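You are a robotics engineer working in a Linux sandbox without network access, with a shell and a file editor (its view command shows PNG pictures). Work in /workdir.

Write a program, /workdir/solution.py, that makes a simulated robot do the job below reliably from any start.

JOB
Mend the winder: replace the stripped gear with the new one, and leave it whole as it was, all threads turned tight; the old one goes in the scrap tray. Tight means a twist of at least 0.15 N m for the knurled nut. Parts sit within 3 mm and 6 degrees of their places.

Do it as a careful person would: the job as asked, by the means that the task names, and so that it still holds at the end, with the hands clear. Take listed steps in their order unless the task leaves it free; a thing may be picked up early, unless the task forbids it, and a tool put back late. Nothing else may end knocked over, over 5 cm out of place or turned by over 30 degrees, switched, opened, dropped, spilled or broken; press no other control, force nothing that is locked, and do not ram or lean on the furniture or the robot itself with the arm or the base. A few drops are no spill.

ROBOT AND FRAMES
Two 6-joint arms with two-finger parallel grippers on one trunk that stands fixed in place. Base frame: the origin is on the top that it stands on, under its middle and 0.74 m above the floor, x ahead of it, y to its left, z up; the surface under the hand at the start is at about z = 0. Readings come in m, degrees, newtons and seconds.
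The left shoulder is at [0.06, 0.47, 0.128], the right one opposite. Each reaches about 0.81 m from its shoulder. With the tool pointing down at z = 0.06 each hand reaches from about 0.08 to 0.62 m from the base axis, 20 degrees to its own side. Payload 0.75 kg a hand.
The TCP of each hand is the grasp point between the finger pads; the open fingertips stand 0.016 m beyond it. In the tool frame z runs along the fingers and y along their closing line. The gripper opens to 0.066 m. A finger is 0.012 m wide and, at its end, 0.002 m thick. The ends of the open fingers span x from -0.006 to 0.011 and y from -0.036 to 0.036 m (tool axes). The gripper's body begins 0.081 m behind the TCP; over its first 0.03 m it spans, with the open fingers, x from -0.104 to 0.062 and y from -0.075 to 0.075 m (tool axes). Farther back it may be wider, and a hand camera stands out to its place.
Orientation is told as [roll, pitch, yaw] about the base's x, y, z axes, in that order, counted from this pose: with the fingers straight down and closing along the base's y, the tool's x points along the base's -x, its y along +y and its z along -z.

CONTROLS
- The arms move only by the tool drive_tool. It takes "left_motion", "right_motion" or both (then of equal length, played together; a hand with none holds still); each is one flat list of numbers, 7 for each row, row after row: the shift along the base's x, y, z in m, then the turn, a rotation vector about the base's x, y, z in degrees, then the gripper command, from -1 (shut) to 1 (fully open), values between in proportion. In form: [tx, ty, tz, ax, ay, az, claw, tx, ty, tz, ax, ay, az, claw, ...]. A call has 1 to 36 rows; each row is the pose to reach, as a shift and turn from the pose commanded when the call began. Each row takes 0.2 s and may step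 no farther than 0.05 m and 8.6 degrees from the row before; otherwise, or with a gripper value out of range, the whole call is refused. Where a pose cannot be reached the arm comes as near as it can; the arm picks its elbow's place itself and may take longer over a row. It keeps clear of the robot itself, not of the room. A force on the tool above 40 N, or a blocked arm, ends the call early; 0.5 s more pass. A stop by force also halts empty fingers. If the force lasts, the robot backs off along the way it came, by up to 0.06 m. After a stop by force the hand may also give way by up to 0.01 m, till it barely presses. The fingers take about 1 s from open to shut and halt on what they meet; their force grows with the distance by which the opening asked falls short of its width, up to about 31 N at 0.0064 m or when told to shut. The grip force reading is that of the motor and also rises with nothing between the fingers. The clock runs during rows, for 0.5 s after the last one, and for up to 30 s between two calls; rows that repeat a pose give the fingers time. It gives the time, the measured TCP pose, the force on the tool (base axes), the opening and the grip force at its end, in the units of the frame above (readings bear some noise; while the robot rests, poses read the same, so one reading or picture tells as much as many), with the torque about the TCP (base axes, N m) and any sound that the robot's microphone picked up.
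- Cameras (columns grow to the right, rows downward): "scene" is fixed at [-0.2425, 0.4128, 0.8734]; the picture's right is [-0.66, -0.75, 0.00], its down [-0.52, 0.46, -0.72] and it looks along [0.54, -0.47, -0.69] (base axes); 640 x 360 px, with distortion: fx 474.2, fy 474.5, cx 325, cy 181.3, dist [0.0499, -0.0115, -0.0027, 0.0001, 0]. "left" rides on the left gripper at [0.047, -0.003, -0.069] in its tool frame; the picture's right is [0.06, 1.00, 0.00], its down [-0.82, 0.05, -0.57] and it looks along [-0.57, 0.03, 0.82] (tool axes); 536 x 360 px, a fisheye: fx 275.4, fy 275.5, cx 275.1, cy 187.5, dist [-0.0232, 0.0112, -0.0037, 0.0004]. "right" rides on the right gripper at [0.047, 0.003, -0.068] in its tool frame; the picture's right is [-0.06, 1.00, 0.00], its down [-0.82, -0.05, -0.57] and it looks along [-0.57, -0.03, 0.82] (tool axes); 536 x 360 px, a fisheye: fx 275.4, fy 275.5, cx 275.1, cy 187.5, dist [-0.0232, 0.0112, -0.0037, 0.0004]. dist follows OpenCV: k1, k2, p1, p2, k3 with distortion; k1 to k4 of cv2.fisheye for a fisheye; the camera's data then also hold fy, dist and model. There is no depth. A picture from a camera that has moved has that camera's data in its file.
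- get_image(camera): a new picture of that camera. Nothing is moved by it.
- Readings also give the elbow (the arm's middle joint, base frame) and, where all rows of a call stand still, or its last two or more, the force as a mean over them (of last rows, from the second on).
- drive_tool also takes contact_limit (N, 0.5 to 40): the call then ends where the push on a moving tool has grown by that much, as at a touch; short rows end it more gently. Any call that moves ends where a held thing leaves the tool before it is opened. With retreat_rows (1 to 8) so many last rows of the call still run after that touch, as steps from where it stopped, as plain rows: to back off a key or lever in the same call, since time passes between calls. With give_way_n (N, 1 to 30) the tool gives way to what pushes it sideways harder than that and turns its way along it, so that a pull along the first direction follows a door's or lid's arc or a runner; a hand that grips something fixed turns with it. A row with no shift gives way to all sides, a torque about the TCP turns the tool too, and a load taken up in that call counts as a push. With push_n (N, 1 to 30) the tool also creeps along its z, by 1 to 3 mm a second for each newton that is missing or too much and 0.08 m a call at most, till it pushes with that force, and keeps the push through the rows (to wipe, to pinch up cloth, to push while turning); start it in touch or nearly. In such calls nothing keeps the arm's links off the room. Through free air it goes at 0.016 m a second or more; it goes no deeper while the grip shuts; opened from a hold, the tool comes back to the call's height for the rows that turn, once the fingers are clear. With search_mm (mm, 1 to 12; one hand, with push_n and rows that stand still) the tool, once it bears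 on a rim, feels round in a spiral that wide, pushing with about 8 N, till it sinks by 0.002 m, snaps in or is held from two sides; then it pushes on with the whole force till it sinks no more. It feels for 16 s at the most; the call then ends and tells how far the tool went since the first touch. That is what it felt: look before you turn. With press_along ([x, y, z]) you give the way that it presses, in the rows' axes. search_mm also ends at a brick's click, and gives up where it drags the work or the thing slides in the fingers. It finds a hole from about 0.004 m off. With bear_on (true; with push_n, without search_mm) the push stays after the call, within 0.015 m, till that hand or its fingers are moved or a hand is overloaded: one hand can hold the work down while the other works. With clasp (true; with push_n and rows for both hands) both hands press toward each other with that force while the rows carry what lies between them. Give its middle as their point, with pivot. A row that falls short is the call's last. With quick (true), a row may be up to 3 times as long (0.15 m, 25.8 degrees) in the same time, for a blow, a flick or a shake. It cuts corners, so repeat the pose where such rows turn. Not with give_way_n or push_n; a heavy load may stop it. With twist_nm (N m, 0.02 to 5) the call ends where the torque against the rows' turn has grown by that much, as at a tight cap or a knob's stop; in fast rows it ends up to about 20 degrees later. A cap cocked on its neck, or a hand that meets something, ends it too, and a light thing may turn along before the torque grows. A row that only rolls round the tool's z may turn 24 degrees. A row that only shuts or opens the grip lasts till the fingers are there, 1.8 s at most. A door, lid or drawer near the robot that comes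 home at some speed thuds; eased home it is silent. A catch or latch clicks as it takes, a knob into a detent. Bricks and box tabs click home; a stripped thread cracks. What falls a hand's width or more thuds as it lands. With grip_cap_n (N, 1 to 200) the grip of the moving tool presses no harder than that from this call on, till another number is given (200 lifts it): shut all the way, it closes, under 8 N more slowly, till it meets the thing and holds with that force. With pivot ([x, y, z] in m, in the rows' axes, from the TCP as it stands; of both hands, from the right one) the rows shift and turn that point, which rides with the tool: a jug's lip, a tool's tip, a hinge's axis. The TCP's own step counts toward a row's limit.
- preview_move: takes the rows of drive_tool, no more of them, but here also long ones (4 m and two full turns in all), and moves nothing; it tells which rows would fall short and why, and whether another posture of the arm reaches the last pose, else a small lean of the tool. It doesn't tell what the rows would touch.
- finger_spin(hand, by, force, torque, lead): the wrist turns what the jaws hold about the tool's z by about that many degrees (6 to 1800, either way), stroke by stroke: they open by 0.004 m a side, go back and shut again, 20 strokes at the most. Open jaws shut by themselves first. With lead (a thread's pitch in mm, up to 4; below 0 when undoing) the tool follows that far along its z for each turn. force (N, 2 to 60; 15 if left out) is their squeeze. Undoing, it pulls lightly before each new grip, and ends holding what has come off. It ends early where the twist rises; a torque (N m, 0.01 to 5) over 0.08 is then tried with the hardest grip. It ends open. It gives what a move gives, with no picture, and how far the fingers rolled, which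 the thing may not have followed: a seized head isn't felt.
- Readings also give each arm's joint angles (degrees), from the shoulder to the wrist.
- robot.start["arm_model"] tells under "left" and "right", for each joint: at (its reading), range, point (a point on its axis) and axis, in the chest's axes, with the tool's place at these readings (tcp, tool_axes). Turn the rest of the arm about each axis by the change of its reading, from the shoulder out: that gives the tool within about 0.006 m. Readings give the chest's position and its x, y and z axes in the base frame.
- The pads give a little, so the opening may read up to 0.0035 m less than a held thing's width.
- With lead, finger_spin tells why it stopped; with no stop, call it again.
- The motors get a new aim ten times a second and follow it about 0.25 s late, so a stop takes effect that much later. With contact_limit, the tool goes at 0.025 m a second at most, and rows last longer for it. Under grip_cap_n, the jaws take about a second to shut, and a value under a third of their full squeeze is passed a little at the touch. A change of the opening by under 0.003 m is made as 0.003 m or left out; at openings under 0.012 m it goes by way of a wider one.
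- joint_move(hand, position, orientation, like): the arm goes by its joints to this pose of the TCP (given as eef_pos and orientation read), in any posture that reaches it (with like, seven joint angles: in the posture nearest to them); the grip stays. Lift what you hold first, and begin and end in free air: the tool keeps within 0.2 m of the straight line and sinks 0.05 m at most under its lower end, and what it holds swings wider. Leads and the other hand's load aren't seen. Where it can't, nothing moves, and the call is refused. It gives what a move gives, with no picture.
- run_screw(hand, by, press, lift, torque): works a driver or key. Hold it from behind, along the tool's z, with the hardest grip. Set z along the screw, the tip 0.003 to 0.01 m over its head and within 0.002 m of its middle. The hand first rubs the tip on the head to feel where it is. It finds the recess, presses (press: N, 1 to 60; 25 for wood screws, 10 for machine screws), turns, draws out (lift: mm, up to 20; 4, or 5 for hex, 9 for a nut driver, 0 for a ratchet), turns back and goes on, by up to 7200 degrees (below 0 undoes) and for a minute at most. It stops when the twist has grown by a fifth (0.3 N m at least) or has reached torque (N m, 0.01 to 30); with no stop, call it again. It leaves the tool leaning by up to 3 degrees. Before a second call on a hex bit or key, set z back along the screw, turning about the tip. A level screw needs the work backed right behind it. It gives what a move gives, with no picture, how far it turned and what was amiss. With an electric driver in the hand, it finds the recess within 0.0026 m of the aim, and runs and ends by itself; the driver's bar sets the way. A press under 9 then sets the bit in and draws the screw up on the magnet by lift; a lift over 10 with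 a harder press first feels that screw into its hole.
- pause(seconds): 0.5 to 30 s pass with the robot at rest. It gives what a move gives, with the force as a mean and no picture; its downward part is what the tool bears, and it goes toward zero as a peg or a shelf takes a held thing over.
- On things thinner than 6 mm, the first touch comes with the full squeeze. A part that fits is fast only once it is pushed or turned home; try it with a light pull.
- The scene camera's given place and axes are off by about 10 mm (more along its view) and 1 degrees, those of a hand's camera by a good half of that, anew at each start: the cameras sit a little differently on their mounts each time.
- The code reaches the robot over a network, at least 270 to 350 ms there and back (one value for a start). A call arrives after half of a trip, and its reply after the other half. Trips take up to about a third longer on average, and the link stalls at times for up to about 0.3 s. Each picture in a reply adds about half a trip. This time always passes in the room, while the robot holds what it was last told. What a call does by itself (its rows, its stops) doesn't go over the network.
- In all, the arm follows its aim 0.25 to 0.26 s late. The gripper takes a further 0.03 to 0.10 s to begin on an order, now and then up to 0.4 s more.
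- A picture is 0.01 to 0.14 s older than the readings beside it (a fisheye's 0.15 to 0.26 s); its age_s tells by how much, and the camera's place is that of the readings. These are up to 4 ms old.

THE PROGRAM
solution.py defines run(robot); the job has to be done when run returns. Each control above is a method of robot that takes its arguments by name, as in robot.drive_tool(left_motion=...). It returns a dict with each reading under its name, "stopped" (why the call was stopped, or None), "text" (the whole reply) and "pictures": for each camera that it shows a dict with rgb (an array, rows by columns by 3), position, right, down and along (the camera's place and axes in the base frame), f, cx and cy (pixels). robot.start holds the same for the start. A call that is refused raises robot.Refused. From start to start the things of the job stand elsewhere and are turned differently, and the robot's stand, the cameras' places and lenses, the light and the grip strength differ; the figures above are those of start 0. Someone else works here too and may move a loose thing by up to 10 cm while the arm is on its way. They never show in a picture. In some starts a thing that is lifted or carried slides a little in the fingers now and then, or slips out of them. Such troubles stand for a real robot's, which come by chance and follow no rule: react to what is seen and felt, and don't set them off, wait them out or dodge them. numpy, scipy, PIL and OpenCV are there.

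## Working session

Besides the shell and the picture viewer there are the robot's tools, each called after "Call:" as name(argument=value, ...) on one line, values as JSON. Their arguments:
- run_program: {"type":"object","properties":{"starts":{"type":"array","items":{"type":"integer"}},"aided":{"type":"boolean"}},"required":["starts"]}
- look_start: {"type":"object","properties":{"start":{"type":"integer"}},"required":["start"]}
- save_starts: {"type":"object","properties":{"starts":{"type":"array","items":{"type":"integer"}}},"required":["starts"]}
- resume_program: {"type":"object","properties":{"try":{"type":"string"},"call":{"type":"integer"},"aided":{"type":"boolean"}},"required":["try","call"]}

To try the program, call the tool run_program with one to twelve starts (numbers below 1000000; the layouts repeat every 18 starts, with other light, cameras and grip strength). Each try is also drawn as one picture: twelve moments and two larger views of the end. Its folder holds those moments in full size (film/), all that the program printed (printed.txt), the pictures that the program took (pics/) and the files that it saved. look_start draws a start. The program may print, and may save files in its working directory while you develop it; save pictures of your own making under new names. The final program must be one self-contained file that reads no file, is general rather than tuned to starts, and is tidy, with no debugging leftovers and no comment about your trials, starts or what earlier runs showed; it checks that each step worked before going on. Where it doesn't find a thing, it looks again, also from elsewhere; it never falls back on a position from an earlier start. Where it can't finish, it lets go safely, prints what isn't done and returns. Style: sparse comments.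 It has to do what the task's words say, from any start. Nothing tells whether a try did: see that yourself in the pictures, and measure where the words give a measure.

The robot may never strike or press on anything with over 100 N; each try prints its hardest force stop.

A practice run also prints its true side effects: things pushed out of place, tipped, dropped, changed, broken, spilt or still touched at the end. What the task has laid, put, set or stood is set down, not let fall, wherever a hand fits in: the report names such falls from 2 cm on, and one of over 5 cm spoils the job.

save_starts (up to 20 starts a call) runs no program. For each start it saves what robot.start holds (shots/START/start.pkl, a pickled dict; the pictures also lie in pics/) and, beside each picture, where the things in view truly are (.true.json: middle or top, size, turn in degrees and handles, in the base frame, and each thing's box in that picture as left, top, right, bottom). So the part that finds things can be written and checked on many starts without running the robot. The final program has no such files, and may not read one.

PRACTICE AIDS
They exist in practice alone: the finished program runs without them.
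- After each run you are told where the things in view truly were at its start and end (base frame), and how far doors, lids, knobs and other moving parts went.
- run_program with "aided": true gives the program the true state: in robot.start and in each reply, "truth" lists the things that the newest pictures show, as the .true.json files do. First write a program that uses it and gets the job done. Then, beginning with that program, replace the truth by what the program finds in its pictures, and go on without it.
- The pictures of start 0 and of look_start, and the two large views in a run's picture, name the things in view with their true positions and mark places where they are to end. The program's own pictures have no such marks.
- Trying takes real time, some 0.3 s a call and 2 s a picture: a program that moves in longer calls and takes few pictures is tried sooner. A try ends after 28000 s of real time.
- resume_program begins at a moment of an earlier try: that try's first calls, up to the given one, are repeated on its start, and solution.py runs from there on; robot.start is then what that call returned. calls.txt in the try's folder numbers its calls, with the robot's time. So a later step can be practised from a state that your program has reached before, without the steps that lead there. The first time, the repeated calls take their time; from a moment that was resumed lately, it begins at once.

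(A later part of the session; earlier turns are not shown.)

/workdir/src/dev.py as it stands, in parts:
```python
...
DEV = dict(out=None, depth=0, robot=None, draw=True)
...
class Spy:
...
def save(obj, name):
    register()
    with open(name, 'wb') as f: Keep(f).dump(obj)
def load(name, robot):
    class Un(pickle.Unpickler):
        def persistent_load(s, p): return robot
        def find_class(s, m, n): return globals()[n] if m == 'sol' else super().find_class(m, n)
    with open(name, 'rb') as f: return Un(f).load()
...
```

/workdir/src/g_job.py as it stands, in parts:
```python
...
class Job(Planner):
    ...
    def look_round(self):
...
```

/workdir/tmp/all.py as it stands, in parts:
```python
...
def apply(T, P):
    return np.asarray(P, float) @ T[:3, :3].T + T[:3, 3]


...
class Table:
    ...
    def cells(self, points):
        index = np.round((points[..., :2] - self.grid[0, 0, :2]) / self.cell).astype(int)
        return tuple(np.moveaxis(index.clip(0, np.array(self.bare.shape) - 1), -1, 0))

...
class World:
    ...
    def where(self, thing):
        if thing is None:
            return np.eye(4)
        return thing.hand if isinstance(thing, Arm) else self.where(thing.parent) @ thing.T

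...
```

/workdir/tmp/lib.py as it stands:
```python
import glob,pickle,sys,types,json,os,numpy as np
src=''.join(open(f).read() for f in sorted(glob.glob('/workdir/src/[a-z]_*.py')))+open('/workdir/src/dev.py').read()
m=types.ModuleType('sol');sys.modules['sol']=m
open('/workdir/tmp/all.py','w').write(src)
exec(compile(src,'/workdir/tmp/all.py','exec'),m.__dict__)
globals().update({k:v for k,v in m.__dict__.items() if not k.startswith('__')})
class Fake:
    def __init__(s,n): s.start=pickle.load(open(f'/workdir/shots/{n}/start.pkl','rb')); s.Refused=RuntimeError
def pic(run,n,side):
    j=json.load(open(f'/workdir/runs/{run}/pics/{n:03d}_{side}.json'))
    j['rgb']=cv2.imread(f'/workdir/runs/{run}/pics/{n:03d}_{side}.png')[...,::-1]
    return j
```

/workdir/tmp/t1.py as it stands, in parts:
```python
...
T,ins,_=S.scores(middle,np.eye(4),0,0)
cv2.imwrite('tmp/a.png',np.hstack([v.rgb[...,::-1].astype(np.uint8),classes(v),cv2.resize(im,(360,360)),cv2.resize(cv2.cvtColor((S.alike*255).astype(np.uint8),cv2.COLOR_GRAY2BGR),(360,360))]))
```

Call:
run_program(starts=[0,1,4,5,7,9,12,15,16,17,13,3], aided=true)

```text
start 0: the program ran to its end; ended at 22 s after 10 calls; force stops 0; side effects: none; picture: runs/015_start0/film.png
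truly, at the start (base frame, m): yarn winder middle [0.251, -0.088, 0.058], turned -58.0 degrees; crank gear middle [0.222, -0.042, 0.048], turned -58.0 degrees; new gear middle [0.31, 0.138, 0.017], turned -93.0 degrees; gear cover middle [0.243, -0.076, 0.055], turned -58.0 degrees; knurled nut middle [0.224, 0.018, 0.056], turned -58.0 degrees; knurled nut middle [0.263, -0.171, 0.056], turned -58.0 degrees; winder crank middle [0.21, -0.022, 0.089], turned -58.0 degrees; winding cone middle [0.273, -0.123, 0.103], turned -58.0 degrees; scrap tray inside top [0.279, -0.348, 0.004], turned -71.0 degrees; scrap tray middle [0.279, -0.348, 0.018], turned -71.0 degrees; yellow plug middle [0.222, -0.553, 0.006], turned -130.0 degrees; yellow plug lead middle [0.354, -0.567, 0.002]; yellow plug middle [0.222, -0.581, 0.006], turned 109.0 degrees; white plug middle [0.222, -0.601, 0.006], turned 129.0 degrees; white plug lead middle [0.354, -0.615, 0.002]; white plug middle [0.222, -0.629, 0.006], turned 104.0 degrees
truly, at the end (base frame, m): yarn winder middle [0.251, -0.088, 0.058], turned -58.0 degrees; crank gear middle [0.222, -0.042, 0.048], turned -58.0 degrees; new gear middle [0.31, 0.138, 0.017], turned -93.0 degrees; gear cover middle [0.243, -0.076, 0.055], turned -58.0 degrees; knurled nut middle [0.224, 0.018, 0.056], turned -58.0 degrees; knurled nut middle [0.263, -0.171, 0.056], turned -58.0 degrees; winder crank middle [0.21, -0.022, 0.089], turned -58.0 degrees; winding cone middle [0.273, -0.123, 0.103], turned -58.0 degrees; scrap tray inside top [0.279, -0.348, 0.004], turned -71.0 degrees; scrap tray middle [0.279, -0.348, 0.018], turned -71.0 degrees; yellow plug middle [0.222, -0.553, 0.006], turned -130.0 degrees; yellow plug lead middle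 [0.354, -0.567, 0.002]; yellow plug middle [0.222, -0.581, 0.006], turned 109.0 degrees; blue spares tray middle [0.31, 0.138, 0.007], turned -93.0 degrees; white plug middle [0.222, -0.601, 0.006], turned 129.0 degrees; white plug lead middle [0.354, -0.615, 0.002]
The winder is mended.

start 1: the program ran to its end; ended at 23 s after 10 calls; force stops 0; side effects: none; picture: runs/015_start1/film.png
truly, at the start (base frame, m): yarn winder middle [0.241, -0.017, 0.058], turned -87.0 degrees; new gear middle [0.269, 0.234, 0.017], turned -120.0 degrees; gear cover middle [0.241, -0.002, 0.055], turned -87.0 degrees; knurled nut middle [0.269, 0.09, 0.056], turned -87.0 degrees; knurled nut middle [0.213, -0.095, 0.056], turned -87.0 degrees; winder crank middle [0.237, 0.061, 0.089], turned -87.0 degrees; winding cone middle [0.244, -0.058, 0.103], turned -87.0 degrees; scrap tray inside top [0.26, -0.335, 0.004], turned -109.0 degrees; scrap tray middle [0.26, -0.335, 0.018], turned -109.0 degrees; blue spares tray middle [0.269, 0.234, 0.007], turned -120.0 degrees; yellow plug lead middle [0.354, -0.517, 0.002]; teal t-shirt middle [0.619, -0.262, 0.03], its own corners (two of the hem, then the upper outer ends) [[0.627, -0.301, 0.004], [0.572, -0.288, 0.001], [0.615, -0.2, 0.001], [0.685, -0.325, 0.001]], the middle of its top edge [0.661, -0.265, 0.003], 20% lying open; yellow plug middle [0.222, -0.503, 0.006], turned -130.0 degrees; yellow plug middle [0.494, -0.503, 0.006], turned -130.0 degrees; yellow plug middle [0.222, -0.531, 0.006], turned 109.0 degrees; white plug lead middle [0.354, -0.565, 0.002]
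truly, at the end (base frame, m): yarn winder middle [0.241, -0.017, 0.058], turned -87.0 degrees; new gear middle [0.269, 0.234, 0.017], turned -120.0 degrees; gear cover middle [0.241, -0.002, 0.055], turned -87.0 degrees; knurled nut middle [0.269, 0.09, 0.056], turned -87.0 degrees; knurled nut middle [0.213, -0.095, 0.056], turned -87.0 degrees; winder crank middle [0.237, 0.061, 0.089], turned -87.0 degrees; winding cone middle [0.244, -0.058, 0.103], turned -87.0 degrees; scrap tray inside top [0.26, -0.335, 0.004], turned -109.0 degrees; yellow plug lead middle [0.354, -0.517, 0.002]; yellow plug middle [0.222, -0.503, 0.006], turned -130.0 degrees; scrap tray middle [0.26, -0.335, 0.018], turned -109.0 degrees; yellow plug middle [0.222, -0.531, 0.006], turned 109.0 degrees; white plug middle [0.222, -0.551, 0.006], turned 129.0 degrees; white plug lead middle [0.354, -0.565, 0.002]; white plug middle [0.222, -0.579, 0.006], turned 104.0 degrees; red plug middle [0.222, -0.599, 0.006], turned -125.0 degrees
The winder is mended.

start 4: the program ran to its end; ended at 22 s after 10 calls; force stops 0; side effects: none; picture: runs/015_start4/film.png
truly, at the start (base frame, m): yarn winder middle [0.253, -0.11, 0.058], turned -121.0 degrees; crank gear middle [0.281, -0.063, 0.048], turned -121.0 degrees; new gear middle [0.268, 0.206, 0.017], turned -65.0 degrees; gear cover middle [0.26, -0.098, 0.055], turned -121.0 degrees; knurled nut middle [0.334, -0.037, 0.056], turned -121.0 degrees; knurled nut middle [0.185, -0.16, 0.056], turned -121.0 degrees; winder crank middle [0.292, -0.044, 0.089], turned -121.0 degrees; winding cone middle [0.232, -0.146, 0.103], turned -121.0 degrees; scrap tray inside top [0.291, -0.38, 0.004], turned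 -128.0 degrees; scrap tray middle [0.291, -0.38, 0.018], turned -128.0 degrees; yellow plug lead middle [0.354, -0.567, 0.002]; yellow plug middle [0.222, -0.553, 0.006], turned -130.0 degrees; white plug lead middle [0.354, -0.615, 0.002]; yellow plug middle [0.222, -0.581, 0.006], turned 109.0 degrees; yellow plug middle [0.494, -0.553, 0.006], turned -130.0 degrees; white plug middle [0.222, -0.601, 0.006], turned 129.0 degrees
truly, at the end (base frame, m): yarn winder middle [0.253, -0.11, 0.058], turned -121.0 degrees; crank gear middle [0.281, -0.063, 0.048], turned -121.0 degrees; new gear middle [0.268, 0.206, 0.017], turned -65.0 degrees; gear cover middle [0.26, -0.098, 0.055], turned -121.0 degrees; knurled nut middle [0.334, -0.037, 0.056], turned -121.0 degrees; knurled nut middle [0.185, -0.16, 0.056], turned -121.0 degrees; winder crank middle [0.292, -0.044, 0.089], turned -121.0 degrees; winding cone middle [0.232, -0.146, 0.103], turned -121.0 degrees; scrap tray inside top [0.291, -0.38, 0.004], turned -128.0 degrees; scrap tray middle [0.291, -0.38, 0.018], turned -128.0 degrees; yellow plug middle [0.222, -0.553, 0.006], turned -130.0 degrees; yellow plug lead middle [0.354, -0.567, 0.002]; blue spares tray middle [0.268, 0.206, 0.007], turned -65.0 degrees; yellow plug middle [0.222, -0.581, 0.006], turned 109.0 degrees; white plug middle [0.222, -0.601, 0.006], turned 129.0 degrees; white plug lead middle [0.354, -0.615, 0.002]
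The winder is mended.

start 5: the program ran to its end; ended at 22 s after 10 calls; force stops 0; side effects: none; picture: runs/015_start5/film.png
truly, at the start (base frame, m): yarn winder middle [0.194, -0.085, 0.058], turned -125.0 degrees; crank gear middle [0.226, -0.04, 0.048], turned -125.0 degrees; new gear middle [0.31, 0.157, 0.017], turned -119.0 degrees; gear cover middle [0.203, -0.073, 0.055], turned -125.0 degrees; knurled nut middle [0.282, -0.018, 0.056], turned -125.0 degrees; knurled nut middle [0.123, -0.129, 0.056], turned -125.0 degrees; winder crank middle [0.239, -0.022, 0.089], turned -125.0 degrees; winding cone middle [0.17, -0.119, 0.103], turned -125.0 degrees; scrap tray inside top [0.276, -0.349, 0.004], turned -73.0 degrees; scrap tray middle [0.276, -0.349, 0.018], turned -73.0 degrees; yellow plug lead middle [0.354, -0.567, 0.002]; yellow plug middle [0.222, -0.553, 0.006], turned -130.0 degrees; yellow plug middle [0.222, -0.581, 0.006], turned 109.0 degrees; yellow plug middle [0.494, -0.553, 0.006], turned -130.0 degrees; white plug lead middle [0.354, -0.615, 0.002]; white plug middle [0.222, -0.601, 0.006], turned 129.0 degrees
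truly, at the end (base frame, m): yarn winder middle [0.194, -0.085, 0.058], turned -125.0 degrees; crank gear middle [0.226, -0.04, 0.048], turned -125.0 degrees; new gear middle [0.31, 0.157, 0.017], turned -119.0 degrees; gear cover middle [0.203, -0.073, 0.055], turned -125.0 degrees; knurled nut middle [0.282, -0.018, 0.056], turned -125.0 degrees; knurled nut middle [0.123, -0.129, 0.056], turned -125.0 degrees; winder crank middle [0.239, -0.022, 0.089], turned -125.0 degrees; winding cone middle [0.17, -0.119, 0.103], turned -125.0 degrees; scrap tray inside top [0.276, -0.349, 0.004], turned -73.0 degrees; scrap tray middle [0.276, -0.349, 0.018], turned -73.0 degrees; yellow plug middle [0.222, -0.553, 0.006], turned -130.0 degrees; yellow plug lead middle [0.354, -0.567, 0.002]; yellow plug middle [0.222, -0.581, 0.006], turned 109.0 degrees; blue spares tray middle [0.31, 0.157, 0.007], turned -119.0 degrees; white plug middle [0.222, -0.601, 0.006], turned 129.0 degrees; white plug lead middle [0.354, -0.615, 0.002]
The winder is mended.

start 7: the program ran to its end; ended at 21 s after 10 calls; force stops 0; side effects: none; picture: runs/015_start7/film.png
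truly, at the start (base frame, m): yarn winder middle [0.351, -0.094, 0.058], turned -112.0 degrees; crank gear middle [0.372, -0.043, 0.048], turned -112.0 degrees; new gear middle [0.282, 0.178, 0.017], turned -94.0 degrees; gear cover middle [0.357, -0.08, 0.055], turned -112.0 degrees; knurled nut middle [0.422, -0.009, 0.056], turned -112.0 degrees; knurled nut middle [0.291, -0.152, 0.056], turned -112.0 degrees; winder crank middle [0.381, -0.022, 0.089], turned -112.0 degrees; winding cone middle [0.336, -0.131, 0.103], turned -112.0 degrees; scrap tray inside top [0.285, -0.334, 0.004], turned -75.0 degrees; scrap tray middle [0.285, -0.334, 0.018], turned -75.0 degrees; winder leaflet middle [0.564, 0.285, 0.133], turned -86.0 degrees; blue spares tray middle [0.282, 0.178, 0.007], turned -94.0 degrees; yellow plug middle [0.222, -0.553, 0.006], turned -130.0 degrees; yellow plug lead middle [0.354, -0.567, 0.002]
truly, at the end (base frame, m): yarn winder middle [0.351, -0.094, 0.058], turned -112.0 degrees; new gear middle [0.282, 0.178, 0.017], turned -94.0 degrees; gear cover middle [0.357, -0.08, 0.055], turned -112.0 degrees; knurled nut middle [0.422, -0.009, 0.056], turned -112.0 degrees; knurled nut middle [0.291, -0.152, 0.056], turned -112.0 degrees; winder crank middle [0.381, -0.022, 0.089], turned -112.0 degrees; winding cone middle [0.336, -0.131, 0.103], turned -112.0 degrees; scrap tray inside top [0.285, -0.334, 0.004], turned -75.0 degrees; scrap tray middle [0.285, -0.334, 0.018], turned -75.0 degrees; yellow plug middle [0.222, -0.553, 0.006], turned -130.0 degrees; yellow plug lead middle [0.354, -0.567, 0.002]; blue spares tray middle [0.282, 0.178, 0.007], turned -94.0 degrees; yellow plug middle [0.222, -0.581, 0.006], turned 109.0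 degrees; white plug middle [0.222, -0.601, 0.006], turned 129.0 degrees; white plug lead middle [0.354, -0.615, 0.002]; white plug middle [0.222, -0.629, 0.006], turned 104.0 degrees
The winder is mended.

start 9: the program ran to its end; ended at 22 s after 10 calls; force stops 0; side effects: none; picture: runs/015_start9/film.png
truly, at the start (base frame, m): yarn winder middle [0.166, 0.007, 0.058], turned -87.0 degrees; crank gear middle [0.163, 0.062, 0.048], turned -87.0 degrees; new gear middle [0.293, 0.239, 0.017], turned -102.0 degrees; gear cover middle [0.165, 0.022, 0.055], turned -87.0 degrees; knurled nut middle [0.193, 0.114, 0.056], turned -87.0 degrees; knurled nut middle [0.137, -0.072, 0.056], turned -87.0 degrees; winder crank middle [0.162, 0.084, 0.089], turned -87.0 degrees; winding cone middle [0.168, -0.034, 0.103], turned -87.0 degrees; scrap tray inside top [0.282, -0.25, 0.004], turned -112.0 degrees; scrap tray middle [0.282, -0.25, 0.018], turned -112.0 degrees; blue spares tray middle [0.293, 0.239, 0.007], turned -102.0 degrees; yellow plug middle [0.222, -0.453, 0.006], turned -130.0 degrees; yellow plug lead middle [0.354, -0.467, 0.002]; winder leaflet middle [0.566, 0.288, 0.133], turned -75.0 degrees; yellow plug middle [0.222, -0.481, 0.006], turned 109.0 degrees; teal t-shirt middle [0.619, -0.213, 0.03], its own corners (two of the hem, then the upper outer ends) [[0.627, -0.251, 0.004], [0.572, -0.238, 0.001], [0.615, -0.15, 0.001], [0.685, -0.275, 0.001]], the middle of its top edge [0.661, -0.215, 0.003], 20% lying open
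truly, at the end (base frame, m): yarn winder middle [0.166, 0.007, 0.058], turned -87.0 degrees; crank gear middle [0.163, 0.062, 0.048], turned -87.0 degrees; new gear middle [0.293, 0.239, 0.017], turned -102.0 degrees; gear cover middle [0.165, 0.022, 0.055], turned -87.0 degrees; knurled nut middle [0.193, 0.114, 0.056], turned -87.0 degrees; knurled nut middle [0.137, -0.072, 0.056], turned -87.0 degrees; winder crank middle [0.162, 0.084, 0.089], turned -87.0 degrees; winding cone middle [0.168, -0.034, 0.103], turned -87.0 degrees; scrap tray inside top [0.282, -0.25, 0.004], turned -112.0 degrees; yellow plug lead middle [0.354, -0.467, 0.002]; yellow plug middle [0.222, -0.453, 0.006], turned -130.0 degrees; white plug lead middle [0.354, -0.515, 0.002]; yellow plug middle [0.222, -0.481, 0.006], turned 109.0 degrees; white plug middle [0.222, -0.501, 0.006], turned 129.0 degrees; white plug middle [0.222, -0.529, 0.006], turned 104.0 degrees; red plug lead middle [0.354, -0.563, 0.002]
The winder is mended.

start 12: the program ran to its end; ended at 23 s after 10 calls; force stops 0; side effects: none; picture: runs/015_start12/film.png
truly, at the start (base frame, m): yarn winder middle [0.311, -0.085, 0.058], turned -148.0 degrees; crank gear middle [0.358, -0.056, 0.048], turned -148.0 degrees; new gear middle [0.271, 0.175, 0.017], turned -91.0 degrees; gear cover middle [0.324, -0.077, 0.055], turned -148.0 degrees; knurled nut middle [0.418, -0.057, 0.056], turned -148.0 degrees; knurled nut middle [0.229, -0.097, 0.056], turned -148.0 degrees; winder crank middle [0.377, -0.044, 0.089], turned -148.0 degrees; winding cone middle [0.277, -0.106, 0.103], turned -148.0 degrees; scrap tray inside top [0.268, -0.301, 0.004], turned -95.0 degrees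; yellow plug lead middle [0.354, -0.567, 0.002]; yellow plug middle [0.494, -0.553, 0.006], turned -130.0 degrees; yellow plug middle [0.494, -0.581, 0.006], turned 109.0 degrees; white plug middle [0.494, -0.601, 0.006], turned 129.0 degrees; scrap tray middle [0.268, -0.301, 0.018], turned -95.0 degrees; white plug lead middle [0.354, -0.615, 0.002]; white plug middle [0.494, -0.629, 0.006], turned 104.0 degrees
truly, at the end (base frame, m): yarn winder middle [0.311, -0.085, 0.058], turned -148.0 degrees; crank gear middle [0.358, -0.056, 0.048], turned -148.0 degrees; new gear middle [0.271, 0.175, 0.017], turned -91.0 degrees; gear cover middle [0.324, -0.077, 0.055], turned -148.0 degrees; knurled nut middle [0.418, -0.057, 0.056], turned -148.0 degrees; knurled nut middle [0.229, -0.097, 0.056], turned -148.0 degrees; winder crank middle [0.377, -0.044, 0.089], turned -148.0 degrees; winding cone middle [0.277, -0.106, 0.103], turned -148.0 degrees; scrap tray inside top [0.268, -0.301, 0.004], turned -95.0 degrees; yellow plug middle [0.222, -0.553, 0.006], turned -130.0 degrees; yellow plug lead middle [0.354, -0.567, 0.002]; scrap tray middle [0.268, -0.301, 0.018], turned -95.0 degrees; yellow plug middle [0.222, -0.581, 0.006], turned 109.0 degrees; blue spares tray middle [0.271, 0.175, 0.007], turned -91.0 degrees; white plug middle [0.222, -0.601, 0.006], turned 129.0 degrees; white plug lead middle [0.354, -0.615, 0.002]
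The winder is mended.

start 15: the program ran to its end; ended at 21 s after 10 calls; force stops 0; side effects: none; picture: runs/015_start15/film.png
truly, at the start (base frame, m): yarn winder middle [0.261, -0.077, 0.058], turned -138.0 degrees; new gear middle [0.305, 0.186, 0.017], turned -67.0 degrees; gear cover middle [0.272, -0.067, 0.055], turned -138.0 degrees; knurled nut middle [0.361, -0.031, 0.056], turned -138.0 degrees; knurled nut middle [0.182, -0.104, 0.056], turned -138.0 degrees; winder crank middle [0.319, -0.025, 0.089], turned -138.0 degrees; winding cone middle [0.231, -0.105, 0.103], turned -138.0 degrees; scrap tray inside top [0.273, -0.34, 0.004], turned -94.0 degrees; yellow plug lead middle [0.354, -0.567, 0.002]; scrap tray middle [0.273, -0.34, 0.018], turned -94.0 degrees; winder leaflet middle [0.561, 0.268, 0.133], turned -101.0 degrees; yellow plug middle [0.494, -0.553, 0.006], turned -130.0 degrees; white plug lead middle [0.354, -0.615, 0.002]; yellow plug middle [0.222, -0.553, 0.006], turned -130.0 degrees; yellow plug middle [0.494, -0.581, 0.006], turned 109.0 degrees; yellow plug middle [0.222, -0.581, 0.006], turned 109.0 degrees
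truly, at the end (base frame, m): yarn winder middle [0.261, -0.077, 0.058], turned -138.0 degrees; crank gear middle [0.302, -0.04, 0.048], turned -138.0 degrees; new gear middle [0.305, 0.186, 0.017], turned -67.0 degrees; gear cover middle [0.272, -0.067, 0.055], turned -138.0 degrees; knurled nut middle [0.361, -0.031, 0.056], turned -138.0 degrees; knurled nut middle [0.182, -0.104, 0.056], turned -138.0 degrees; winder crank middle [0.319, -0.025, 0.089], turned -138.0 degrees; winding cone middle [0.231, -0.105, 0.103], turned -138.0 degrees; scrap tray inside top [0.273, -0.34, 0.004], turned -94.0 degrees; scrap tray middle [0.273, -0.34, 0.018], turned -94.0 degrees; yellow plug middle [0.222, -0.553, 0.006], turned -130.0 degrees; yellow plug lead middle [0.354, -0.567, 0.002]; yellow plug middle [0.222, -0.581, 0.006], turned 109.0 degrees; white plug middle [0.222, -0.601, 0.006], turned 129.0 degrees; blue spares tray middle [0.305, 0.186, 0.007], turned -67.0 degrees; white plug lead middle [0.354, -0.615, 0.002]
The winder is mended.

start 16: the program ran to its end; ended at 22 s after 10 calls; force stops 0; side effects: none; picture: runs/015_start16/film.png
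truly, at the start (base frame, m): yarn winder middle [0.198, -0.039, 0.058], turned -119.0 degrees; new gear middle [0.314, 0.205, 0.017], turned -92.0 degrees; gear cover middle [0.205, -0.026, 0.055], turned -119.0 degrees; knurled nut middle [0.278, 0.037, 0.056], turned -119.0 degrees; knurled nut middle [0.132, -0.09, 0.056], turned -119.0 degrees; winder crank middle [0.235, 0.029, 0.089], turned -119.0 degrees; winding cone middle [0.178, -0.075, 0.103], turned -119.0 degrees; scrap tray inside top [0.261, -0.333, 0.004], turned -93.0 degrees; yellow plug lead middle [0.354, -0.517, 0.002]; white plug lead middle [0.354, -0.565, 0.002]; yellow plug middle [0.494, -0.503, 0.006], turned -130.0 degrees; yellow plug middle [0.494, -0.531, 0.006], turned 109.0 degrees; white plug middle [0.494, -0.551, 0.006], turned 129.0 degrees; yellow plug middle [0.222, -0.503, 0.006], turned -130.0 degrees; red plug lead middle [0.354, -0.613, 0.002]; scrap tray middle [0.261, -0.333, 0.018], turned -93.0 degrees
truly, at the end (base frame, m): yarn winder middle [0.198, -0.039, 0.058], turned -119.0 degrees; crank gear middle [0.225, 0.01, 0.048], turned -119.0 degrees; new gear middle [0.314, 0.205, 0.017], turned -92.0 degrees; gear cover middle [0.205, -0.026, 0.055], turned -119.0 degrees; knurled nut middle [0.278, 0.037, 0.056], turned -119.0 degrees; knurled nut middle [0.132, -0.09, 0.056], turned -119.0 degrees; winder crank middle [0.235, 0.029, 0.089], turned -119.0 degrees; winding cone middle [0.178, -0.075, 0.103], turned -119.0 degrees; scrap tray inside top [0.261, -0.333, 0.004], turned -93.0 degrees; yellow plug middle [0.222, -0.503, 0.006], turned -130.0 degrees; yellow plug lead middle [0.354, -0.517, 0.002]; scrap tray middle [0.261, -0.333, 0.018],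 turned -93.0 degrees; yellow plug middle [0.222, -0.531, 0.006], turned 109.0 degrees; white plug middle [0.222, -0.551, 0.006], turned 129.0 degrees; white plug lead middle [0.354, -0.565, 0.002]; white plug middle [0.222, -0.579, 0.006], turned 104.0 degrees
The winder is mended.

start 17: the program ran to its end; ended at 23 s after 10 calls; force stops 0; side effects: none; picture: runs/015_start17/film.png
truly, at the start (base frame, m): yarn winder middle [0.327, -0.026, 0.058], turned -32.0 degrees; crank gear middle [0.28, 0.003, 0.048], turned -32.0 degrees; new gear middle [0.26, 0.25, 0.017], turned -88.0 degrees; gear cover middle [0.314, -0.018, 0.055], turned -32.0 degrees; knurled nut middle [0.255, 0.058, 0.056], turned -32.0 degrees; knurled nut middle [0.375, -0.094, 0.056], turned -32.0 degrees; winder crank middle [0.261, 0.015, 0.089], turned -32.0 degrees; winding cone middle [0.362, -0.047, 0.103], turned -32.0 degrees; scrap tray inside top [0.286, -0.246, 0.004], turned -100.0 degrees; scrap tray middle [0.286, -0.246, 0.018], turned -100.0 degrees; blue spares tray middle [0.26, 0.25, 0.007], turned -88.0 degrees; winder leaflet middle [0.606, 0.221, 0.133], turned -86.0 degrees; teal t-shirt middle [0.619, -0.213, 0.03], its own corners (two of the hem, then the upper outer ends) [[0.627, -0.251, 0.004], [0.572, -0.238, 0.001], [0.615, -0.15, 0.001], [0.685, -0.275, 0.001]], the middle of its top edge [0.661, -0.215, 0.003], 20% lying open; yellow plug middle [0.222, -0.453, 0.006], turned -130.0 degrees; yellow plug lead middle [0.354, -0.467, 0.002]; yellow plug middle [0.222, -0.481, 0.006], turned 109.0 degrees
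truly, at the end (base frame, m): yarn winder middle [0.327, -0.026, 0.058], turned -32.0 degrees; crank gear middle [0.28, 0.003, 0.048], turned -32.0 degrees; new gear middle [0.26, 0.25, 0.017], turned -88.0 degrees; gear cover middle [0.314, -0.018, 0.055], turned -32.0 degrees; knurled nut middle [0.255, 0.058, 0.056], turned -32.0 degrees; knurled nut middle [0.375, -0.094, 0.056], turned -32.0 degrees; winder crank middle [0.261, 0.015, 0.089], turned -32.0 degrees; winding cone middle [0.362, -0.047, 0.103], turned -32.0 degrees; scrap tray inside top [0.286, -0.246, 0.004], turned -100.0 degrees; yellow plug middle [0.222, -0.453, 0.006], turned -130.0 degrees; yellow plug lead middle [0.354, -0.467, 0.002]; yellow plug middle [0.222, -0.481, 0.006], turned 109.0 degrees; white plug middle [0.222, -0.501, 0.006], turned 129.0 degrees; white plug lead middle [0.354, -0.515, 0.002]; white plug middle [0.222, -0.529, 0.006], turned 104.0 degrees; red plug middle [0.222, -0.549, 0.006], turned -126.0 degrees
The winder is mended.

start 13: the program ran to its end; ended at 21 s after 10 calls; force stops 0; side effects: none; picture: runs/015_start13/film.png
truly, at the start (base frame, m): yarn winder middle [0.141, -0.078, 0.058], turned -96.0 degrees; crank gear middle [0.147, -0.023, 0.048], turned -96.0 degrees; new gear middle [0.296, 0.159, 0.017], turned -68.0 degrees; gear cover middle [0.143, -0.063, 0.055], turned -96.0 degrees; knurled nut middle [0.184, 0.024, 0.056], turned -96.0 degrees; knurled nut middle [0.1, -0.151, 0.056], turned -96.0 degrees; winder crank middle [0.149, 0.0, 0.089], turned -96.0 degrees; winding cone middle [0.137, -0.118, 0.103], turned -96.0 degrees; scrap tray inside top [0.273, -0.341, 0.004], turned -90.0 degrees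; scrap tray middle [0.273, -0.341, 0.018], turned -90.0 degrees; yellow plug middle [0.222, -0.553, 0.006], turned -130.0 degrees; yellow plug middle [0.222, -0.581, 0.006], turned 109.0 degrees; yellow plug lead middle [0.354, -0.567, 0.002]; white plug middle [0.222, -0.601, 0.006], turned 129.0 degrees; white plug middle [0.222, -0.629, 0.006], turned 104.0 degrees; white plug lead middle [0.354, -0.615, 0.002]
truly, at the end (base frame, m): yarn winder middle [0.141, -0.078, 0.058], turned -96.0 degrees; new gear middle [0.296, 0.159, 0.017], turned -68.0 degrees; gear cover middle [0.143, -0.063, 0.055], turned -96.0 degrees; knurled nut middle [0.184, 0.024, 0.056], turned -96.0 degrees; knurled nut middle [0.1, -0.151, 0.056], turned -96.0 degrees; winder crank middle [0.149, 0.0, 0.089], turned -96.0 degrees; winding cone middle [0.137, -0.118, 0.103], turned -96.0 degrees; scrap tray inside top [0.273, -0.341, 0.004], turned -90.0 degrees; scrap tray middle [0.273, -0.341, 0.018], turned -90.0 degrees; yellow plug middle [0.222, -0.553, 0.006], turned -130.0 degrees; yellow plug lead middle [0.354, -0.567, 0.002]; yellow plug middle [0.222, -0.581, 0.006], turned 109.0 degrees; blue spares tray middle [0.296, 0.159, 0.007], turned -68.0 degrees; white plug middle [0.222, -0.601, 0.006], turned 129.0 degrees; white plug lead middle [0.354, -0.615, 0.002]; white plug middle [0.222, -0.629, 0.006], turned 104.0 degrees
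The winder is mended.

start 3: the program ran to its end; ended at 20 s after 10 calls; force stops 0; side effects: none; picture: runs/015_start3/film.png
truly, at the start (base frame, m): yarn winder middle [0.333, -0.104, 0.058], turned -64.0 degrees; crank gear middle [0.309, -0.054, 0.048], turned -64.0 degrees; new gear middle [0.315, 0.205, 0.017], turned -113.0 degrees; gear cover middle [0.327, -0.09, 0.055], turned -64.0 degrees; knurled nut middle [0.318, 0.005, 0.056], turned -64.0 degrees; knurled nut middle [0.337, -0.188, 0.056], turned -64.0 degrees; winder crank middle [0.3, -0.034, 0.089], turned -64.0 degrees; winding cone middle [0.351, -0.141, 0.103], turned -64.0 degrees; scrap tray inside top [0.268, -0.376, 0.004], turned -78.0 degrees; scrap tray middle [0.268, -0.376, 0.018], turned -78.0 degrees; blue spares tray middle [0.315, 0.205, 0.007], turned -113.0 degrees; winder leaflet middle [0.6, 0.275, 0.133], turned -86.0 degrees; yellow plug middle [0.222, -0.553, 0.006], turned -130.0 degrees; yellow plug lead middle [0.354, -0.567, 0.002]; teal t-shirt middle [0.619, -0.312, 0.03], its own corners (two of the hem, then the upper outer ends) [[0.627, -0.351, 0.004], [0.572, -0.338, 0.001], [0.615, -0.25, 0.001], [0.685, -0.375, 0.001]], the middle of its top edge [0.661, -0.315, 0.003], 20% lying open
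truly, at the end (base frame, m): yarn winder middle [0.333, -0.104, 0.058], turned -64.0 degrees; crank gear middle [0.309, -0.054, 0.048], turned -64.0 degrees; new gear middle [0.315, 0.205, 0.017], turned -113.0 degrees; gear cover middle [0.327, -0.09, 0.055], turned -64.0 degrees; knurled nut middle [0.318, 0.005, 0.056], turned -64.0 degrees; knurled nut middle [0.337, -0.188, 0.056], turned -64.0 degrees; winder crank middle [0.3, -0.034, 0.089], turned -64.0 degrees; winding cone middle [0.351, -0.141, 0.103], turned -64.0 degrees; scrap tray inside top [0.268, -0.376, 0.004], turned -78.0 degrees; scrap tray middle [0.268, -0.376, 0.018], turned -78.0 degrees; yellow plug middle [0.222, -0.553, 0.006], turned -130.0 degrees; yellow plug lead middle [0.354, -0.567, 0.002]; yellow plug middle [0.222, -0.581, 0.006], turned 109.0 degrees; white plug middle [0.222, -0.601, 0.006], turned 129.0 degrees; white plug lead middle [0.354, -0.615, 0.002]; white plug middle [0.222, -0.629, 0.006], turned 104.0 degrees
The winder is mended.
```

```bash
cd /workdir; cut -c1-200 runs/015_start0/dev.txt; grep -c "RAISED\|Setback" runs/015_*/dev.txt | grep -v ':0'; grep -h "^ *[0-9]* *[0-9]* *-> \(True\|False\)" runs/015_*/dev.txt | cut -c14-130 | sort | awk '{print}' | head -70
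```

```text
   0     0  ===== 0 look over the table
   0     0  withdraw left
   1     2    travel left [300.  446.3 280. ]/0 0.066 -> None hand [299.2 445.7 280.5]/0 lean 0.2 j7 -6 Fz -0.6 gap 66.0
   1     2  survey right [scrap tray] 3
   2     6    travel right [ 180. -120.  300.]/0 0.066 -> None hand [ 180.4 -120.3  297.7]/-0 lean 0.4 j7 71 Fz -1.5 gap 66.0
   3     6    picture right ->  hand [ 180.4 -120.3  297.7]/-0 lean 0.4 j7 71 Fz -1.5 gap 66.0
   3     6    search right winder 0.3
   3     6      best [0. 0. 0.]/0 -> [[259.1 -98.8   0. ]/-60,0.451] tilt 0
   3     6      look right -> [cone,cone nut,cover,crank,winder] winder 0.91 crank nut 0.32 / winder 0.93
                      winder: abs err [-1.2 -3.8] yaw -1.2 true [251. -88.] -58
   3     6     -> True abs err [-1.2 -3.8] yaw -1.2 true [251. -88.] -58
   3     6    search right scrap tray 0.3
   3     6      best [0. 0. 0.]/0 -> [[ 273.  -353.9    0. ]/107,0.9652] tilt 0
   3     6      trial 0.74 [ 273.1 -353.8   -0.5]/108 tilt 1
   3     6      evidence [ 273.1 -353.8   -0.5]/108 -> [,] 
   3     6      look right scrap tray -> [cone,cone nut,scrap tray,cover,crank,winder] winder 0.91 crank nut 0.32 scrap tray 0.78 / winder 0.93 scrap tray 0.78
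                      scrap tray: true [ 235.3 -114.    18. ] yaw -13 tilt 0 | err [ 1.5  0.9 -1.5] yaw 0.5 tilt 1.1
   3     6     -> True true [ 235.3 -114.    18. ] yaw -13 tilt 0 | err [ 1.5  0.9 -1.5] yaw 0.5 tilt 1.1
   4    12    travel right [ 360. -280.  300.]/0 0.066 -> None hand [ 360.1 -279.6  300.9]/0 lean 0.4 j7 32 Fz -0.3 gap 66.0
   5    12    picture right ->  hand [ 360.1 -279.6  300.9]/0 lean 0.4 j7 32 Fz -0.3 gap 66.0
   5    12    look right -> [cover,cone,winder] winder 0.97
                      winder: abs err [-4.3 -2.9] yaw 0.7 true [251. -88.] -58
   6    15    travel right [ 200. -360.  300.]/0 0.066 -> None hand [ 199.1 -359.6  302. ]/-0 lean 0.1 j7 41 Fz 0.8 gap 66.0
   7    15    picture right ->  hand [ 199.1 -359.6  302. ]/-0 lean 0.1 j7 41 Fz 0.8 gap 66.0
   7    15    look right -> [cone,cone nut,crank nut,cover,crank,winder] winder 0.85
                      winder: abs err [-2.3 -1.4] yaw 0.5 true [251. -88.] -58
   7    15  survey left [spares tray,new gear] 1
   7    15    withdraw right
   8    18      travel right [ 300.  -446.7  280. ]/0 0.066 -> None hand [ 301.7 -445.3  278.9]/0 lean 0.1 j7 7 Fz -0.7 gap 66.0
   9    22    travel left [180. 120. 300.]/0 0.066 -> None hand [181.1 121.2 295.8]/-0 lean 0.3 j7 -71 Fz -0.7 gap 66.0
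  10    22    picture left ->  hand [181.1 121.2 295.8]/-0 lean 0.3 j7 -71 Fz -0.7 gap 66.0
  10    22    search left winder 0.3
  10    22      best [0. 0. 0.]/0 -> [[251.6 -90.7  -0. ]/-57,0.4626] tilt 0
  10    22      look left -> [cone,cone nut,crank nut,cover,crank,winder] winder 0.97
                      winder: abs err [9.4 2.7] yaw 0.9 true [251. -88.] -58
  10    22     -> True abs err [9.4 2.7] yaw 0.9 true [251. -88.] -58
  10    22    search left spares tray 0.3
  10    22      best [0. 0. 0.]/0 -> [[316.7 142.6   0. ]/-2,0.7465] tilt 0
  10    22      trial 0.92 [317.5 143.2  -0.7]/-3 tilt 1
  10    22      evidence [317.5 143.2  -0.7]/-3 -> [,] 
  10    22      look left spares tray -> [cone,cone nut,spares tray,crank nut,cover,crank,winder] winder 0.97 spares tray 0.90
                      spares tray: true [-160.4  169.8    7. ] yaw -35 tilt 0 | err [-0.8  1.4 -1.5] yaw 0.1 tilt 1.8
  10    22     -> True true [-160.4  169.8    7. ] yaw -35 tilt 0 | err [-0.8  1.4 -1.5] yaw 0.1 tilt 1.8
  10    22    search left new gear 0.3
  10    22      best [0. 0. 0.]/0 -> [[319.1 143.8   2.3]/0,0.7859] tilt 0
  10    22      teeth 0.029 [-1.   0.2] 6.0
  10    22      trial 0.90 [318.  144.1   2.2]/6 tilt 0
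  10    22      evidence [318.  144.1   2.2]/6 -> [,] 
  10    22        teeth 0.030 [ 0.2 -0.2] 0.0
  10    22      look left new gear -> [cone,cone nut,new gear,crank nut,cover,crank,winder] winder 0.97 / new gear 0.90
                      new gear: true [-160.4  169.8   17. ] yaw -35 tilt 0 | err [-1.1  1.6 -2.4] yaw 0.3 tilt 0.3
  10    22     -> True true [-160.4  169.8   17. ] yaw -35 tilt 0 | err [-1.1  1.6 -2.4] yaw 0.3 tilt 0.3
  10    22  END cpu 6
  -> True (no truth)
  -> True (no truth)
  -> True (no truth)
  -> True (no truth)
  -> True (no truth)
  -> True abs err [  6. -10.] yaw -2.4 true [241. -17.] -87
  -> True abs err [ 2.  -7.8] yaw -4.1 true [311. -85.] -148
  -> True abs err [ 2.6 -7.1] yaw -0.2 true [327. -26.] -32
  -> True abs err [ 3.5 -4.1] yaw -1.3 true [351. -94.] -112
  -> True abs err [ 5.1 -1.5] yaw 2.3 true [166.   7.] -87
  -> True abs err [ 5.2 -4.4] yaw -0.7 true [241. -17.] -87
  -> True abs err [ 7.2 -9. ] yaw -2.9 true [ 333. -104.] -64
  -> True abs err [-0.2 -2.5] yaw 0.1 true [198. -39.] -119
  -> True abs err [-0.6  0.2] yaw 2.8 true [141. -78.] -96
  -> True abs err [-1.2 -3.8] yaw -1.2 true [251. -88.] -58
  -> True abs err [-1.7 -3.7] yaw 2.4 true [194. -85.] -125
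  -> True abs err [-1.9 -4.1] yaw -1.4 true [166.   7.] -87
  -> True abs err [-16.4  -0.7] yaw -2.6 true [261. -77.] -138
  -> True abs err [-18.6   2. ] yaw -4.4 true [198. -39.] -119
  -> True abs err [-3.7 -0. ] yaw 2.4 true [ 253. -110.] -121
  -> True abs err [-6.7  5.9] yaw -0.9 true [194. -85.] -125
  -> True abs err [-9.8 -7.1] yaw -2.1 true [311. -85.] -148
  -> True abs err [10.1  9.4] yaw 1.1 true [351. -94.] -112
  -> True abs err [11.3 -9.5] yaw -1.6 true [327. -26.] -32
  -> True abs err [2.1 1.8] yaw 2.3 true [261. -77.] -138
  -> True abs err [3.7 9. ] yaw 3.1 true [ 253. -110.] -121
  -> True abs err [6.  4.5] yaw 1.1 true [141. -78.] -96
  -> True abs err [9.4 2.7] yaw 0.9 true [251. -88.] -58
  -> True abs err [9.9 0.8] yaw -0.3 true [ 333. -104.] -64
  -> True true [  81.8 -208.3   18. ] yaw -68 tilt 0 | err [ 1.3 -2.  -2.9] yaw -0.7 tilt 0.4
  -> True true [ 216.  -177.7   18. ] yaw -14 tilt 0 | err [ 3.8  0.5 -3.2] yaw 1.7 tilt 0.4
  -> True true [ 235.3 -114.    18. ] yaw -13 tilt 0 | err [ 1.5  0.9 -1.5] yaw 0.5 tilt 1.1
  -> True true [-103.9 -241.7    7. ] yaw 57 tilt 0 | err [-0.1 -1.  -2. ] yaw -0.1 tilt 2.1
  -> True true [-103.9 -241.7   17. ] yaw 57 tilt 0 | err [-0.9 -1.2 -3. ] yaw -0.2 tilt 0.2
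  -> True true [-160.4  169.8    7. ] yaw -35 tilt 0 | err [-0.8  1.4 -1.5] yaw 0.1 tilt 1.8
  -> True true [-160.4  169.8   17. ] yaw -35 tilt 0 | err [-1.1  1.6 -2.4] yaw 0.3 tilt 0.3
  -> True true [-203.1  198.6   17. ] yaw -56 tilt 0 | err [ 0.2  1.9 -4.1] yaw -0.1 tilt 0.3
  -> True true [-208.7 -166.     7. ] yaw 71 tilt 0 | err [-2.8 -0.5 -2.9] yaw 0.4 tilt 1.7
  -> True true [-208.7 -166.    17. ] yaw 71 tilt 0 | err [-3.1  0.  -3.8] yaw 4.5 tilt 0.6
  -> True true [-225.  139.   17.] yaw -15 tilt 0 | err [-0.6  2.1 -4.1] yaw 1.9 tilt 0.5
  -> True true [-226.3 -165.9    7. ] yaw 18 tilt 0 | err [ 1.2 -1.2 -1.7] yaw 0.6 tilt 2.8
  -> True true [-226.3 -165.9   17. ] yaw 18 tilt 0 | err [ 0.3 -1.  -2.6] yaw 0.5 tilt 0.1
  -> True true [-249.2   41.1   17. ] yaw -33 tilt 0 | err [-0.1  1.4 -4.6] yaw 6.0 tilt 0.7
  -> True true [-251.9  129.4    7. ] yaw 28 tilt 0 | err [-0.7  2.5 -2.1] yaw -0.4 tilt 2.1
  -> True true [-251.9  129.4   17. ] yaw 28 tilt 0 | err [-0.6  2.5 -3.1] yaw -0.5 tilt 0.6
  -> True true [-264.8  -43.8    7. ] yaw 6 tilt 0 | err [-1.1 -0.6 -2.6] yaw 0.4 tilt 2.0
  -> True true [-264.8  -43.8   17. ] yaw 6 tilt 0 | err [-1.2 -0.3 -3.4] yaw 5.5 tilt 0.3
  -> True true [-269.6  -16.8   17. ] yaw 27 tilt 0 | err [-1.8  1.7 -2.4] yaw -1.5 tilt 0.4
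  -> True true [-278.6 -149.9    7. ] yaw 56 tilt 0 | err [-3.3  2.  -2.7] yaw -0.3 tilt 1.9
  -> True true [-278.6 -149.9   17. ] yaw 56 tilt 0 | err [-3.4  1.8 -3.5] yaw -3.3 tilt 0.5
  -> True true [-285.6  119.3   17. ] yaw -49 tilt 0 | err [-2.7 -1.2 -2.8] yaw -0.9 tilt 0.4
  -> True true [150.9 160.4  18. ] yaw 53 tilt 0 | err [-2.8  4.  -0.5] yaw -0.9 tilt 0.0
  -> True true [167.1 203.5  18. ] yaw 44 tilt 0 | err [-1.9  1.  -1.4] yaw -0.1 tilt 1.5
  -> True true [169.2 218.6  18. ] yaw 52 tilt 0 | err [ 0.2  1.1 -2.4] yaw 0.5 tilt 1.7
  -> True true [211.9 171.6  18. ] yaw -7 tilt 0 | err [ 2.  -1.9 -0.5] yaw 0.6 tilt 0.0
  -> True true [226.6 197.6  18. ] yaw 26 tilt 0 | err [-1.4  1.1 -1.1] yaw -0.4 tilt 1.0
  -> True true [247.2  28.7  18. ] yaw 37 tilt 0 | err [ 2.   3.2 -1.5] yaw 0.8 tilt 1.4
  -> True true [247.8 158.8  18. ] yaw 6 tilt 0 | err [-0.3  0.8 -1. ] yaw -0.4 tilt 1.4
  -> True true [262.7 102.4  18. ] yaw -25 tilt 0 | err [ 0.6 -0.5 -3.5] yaw -1.2 tilt 0.4
  -> True true [318.6   2.3  18. ] yaw -22 tilt 0 | err [ 1.1  0.2 -3.2] yaw 0.3 tilt 1.9
```

```bash
cd /workdir && cat > tmp/bare.py <<'E'
from lib import *
ims=[]
for f in sys.argv[1:]:
    w=load(f,None)
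    t=w.table
    im=np.full((*t.bare.shape,3),120,np.uint8);im[t.bare]=255;im[t.taken]=(0,0,0)
    for p in w.parts:
        if p.T is not None:
            im[t.cells(apply(w.where(p),p.cloud))]=(0,0,255) if p.parent is not None or p.grip is None else (0,160,0)
    im=cv2.resize(im[::-1,::-1],None,fx=2,fy=2,interpolation=cv2.INTER_NEAREST)
    for x in range(0,8): cv2.putText(im,'%.1f'%(x/10),(60,int((.7-x/10)*400)+4),0,.35,(255,0,0))
    for y in range(-6,7,2): cv2.putText(im,'%.1f'%(y/10),(int((.7-y/10)*400)-10,298),0,.35,(255,0,0))
    cv2.putText(im,f.split('/')[-2],(200,42),0,.45,(0,255,255));ims.append(im[30:300,60:520])
while len(ims)%3: ims.append(0*ims[0])
cv2.imwrite('tmp/a.png',np.vstack([np.hstack(ims[i:i+3]) for i in range(0,len(ims),3)]))
E
ls runs/015_start0
```

```text
c0003.pkl
c0005.pkl
c0007.pkl
c0010.pkl
calls.txt
dev.txt
film
film.png
log.pkl
moves.pkl
pics
printed.txt
s0003.jpg
s0005.jpg
s0007.jpg
s0010.jpg
solution.py
step00.pkl
```

```bash
cd /workdir && cat > tmp/replay.py <<'E'
"""replays the survey of a run with the present code; saves tmp/state/N/step01.pkl"""
from lib import *
class Replay:
    Refused=RuntimeError
    def __init__(s,run):
        s.run=run;s.start=pickle.load(open(f'/workdir/shots/{int(run.split("start")[1])}/start.pkl','rb'))
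        s.log=load(f'/workdir/runs/{run}/log.pkl',None);s.k=0
        s.files=sorted(x for x in((int(os.path.basename(f).split('_')[0]),f) for f in glob.glob(f'/workdir/runs/{run}/pics/*.png')) if x[0]>0)
    def drive_tool(s,**k):
        n,name,_,r=s.log[s.k];s.k+=1;assert name=='drive_tool',(n,name);return r
    def get_image(s,camera):
        n,name,_,r=s.log[s.k];s.k+=1;assert name=='get_image'
        return dict(r,pictures={camera:pic(s.run,s.files.pop(0)[0],camera)})
if __name__=='__main__':
  for run in sys.argv[1:]:
    r=Spy(Replay(run));DEV['robot']=r;job=Job(r);job.look_round();n=run.split('start')[1]
    os.makedirs(f'/workdir/tmp/state/{n}',exist_ok=True);save(job,f'/workdir/tmp/state/{n}/step01.pkl')
E
export PYTHONPATH=$PYTHONPATH:tmp; cat > tmp/allstates.sh <<'E'
ls /workdir/runs | grep ^015_ | xargs -P2 -n6 python /workdir/tmp/replay.py
E
time sh tmp/allstates.sh; python tmp/bare.py tmp/state/*/step01.pkl
```

```text
real	0m37.189s
user	1m11.039s
sys	0m0.691s
```

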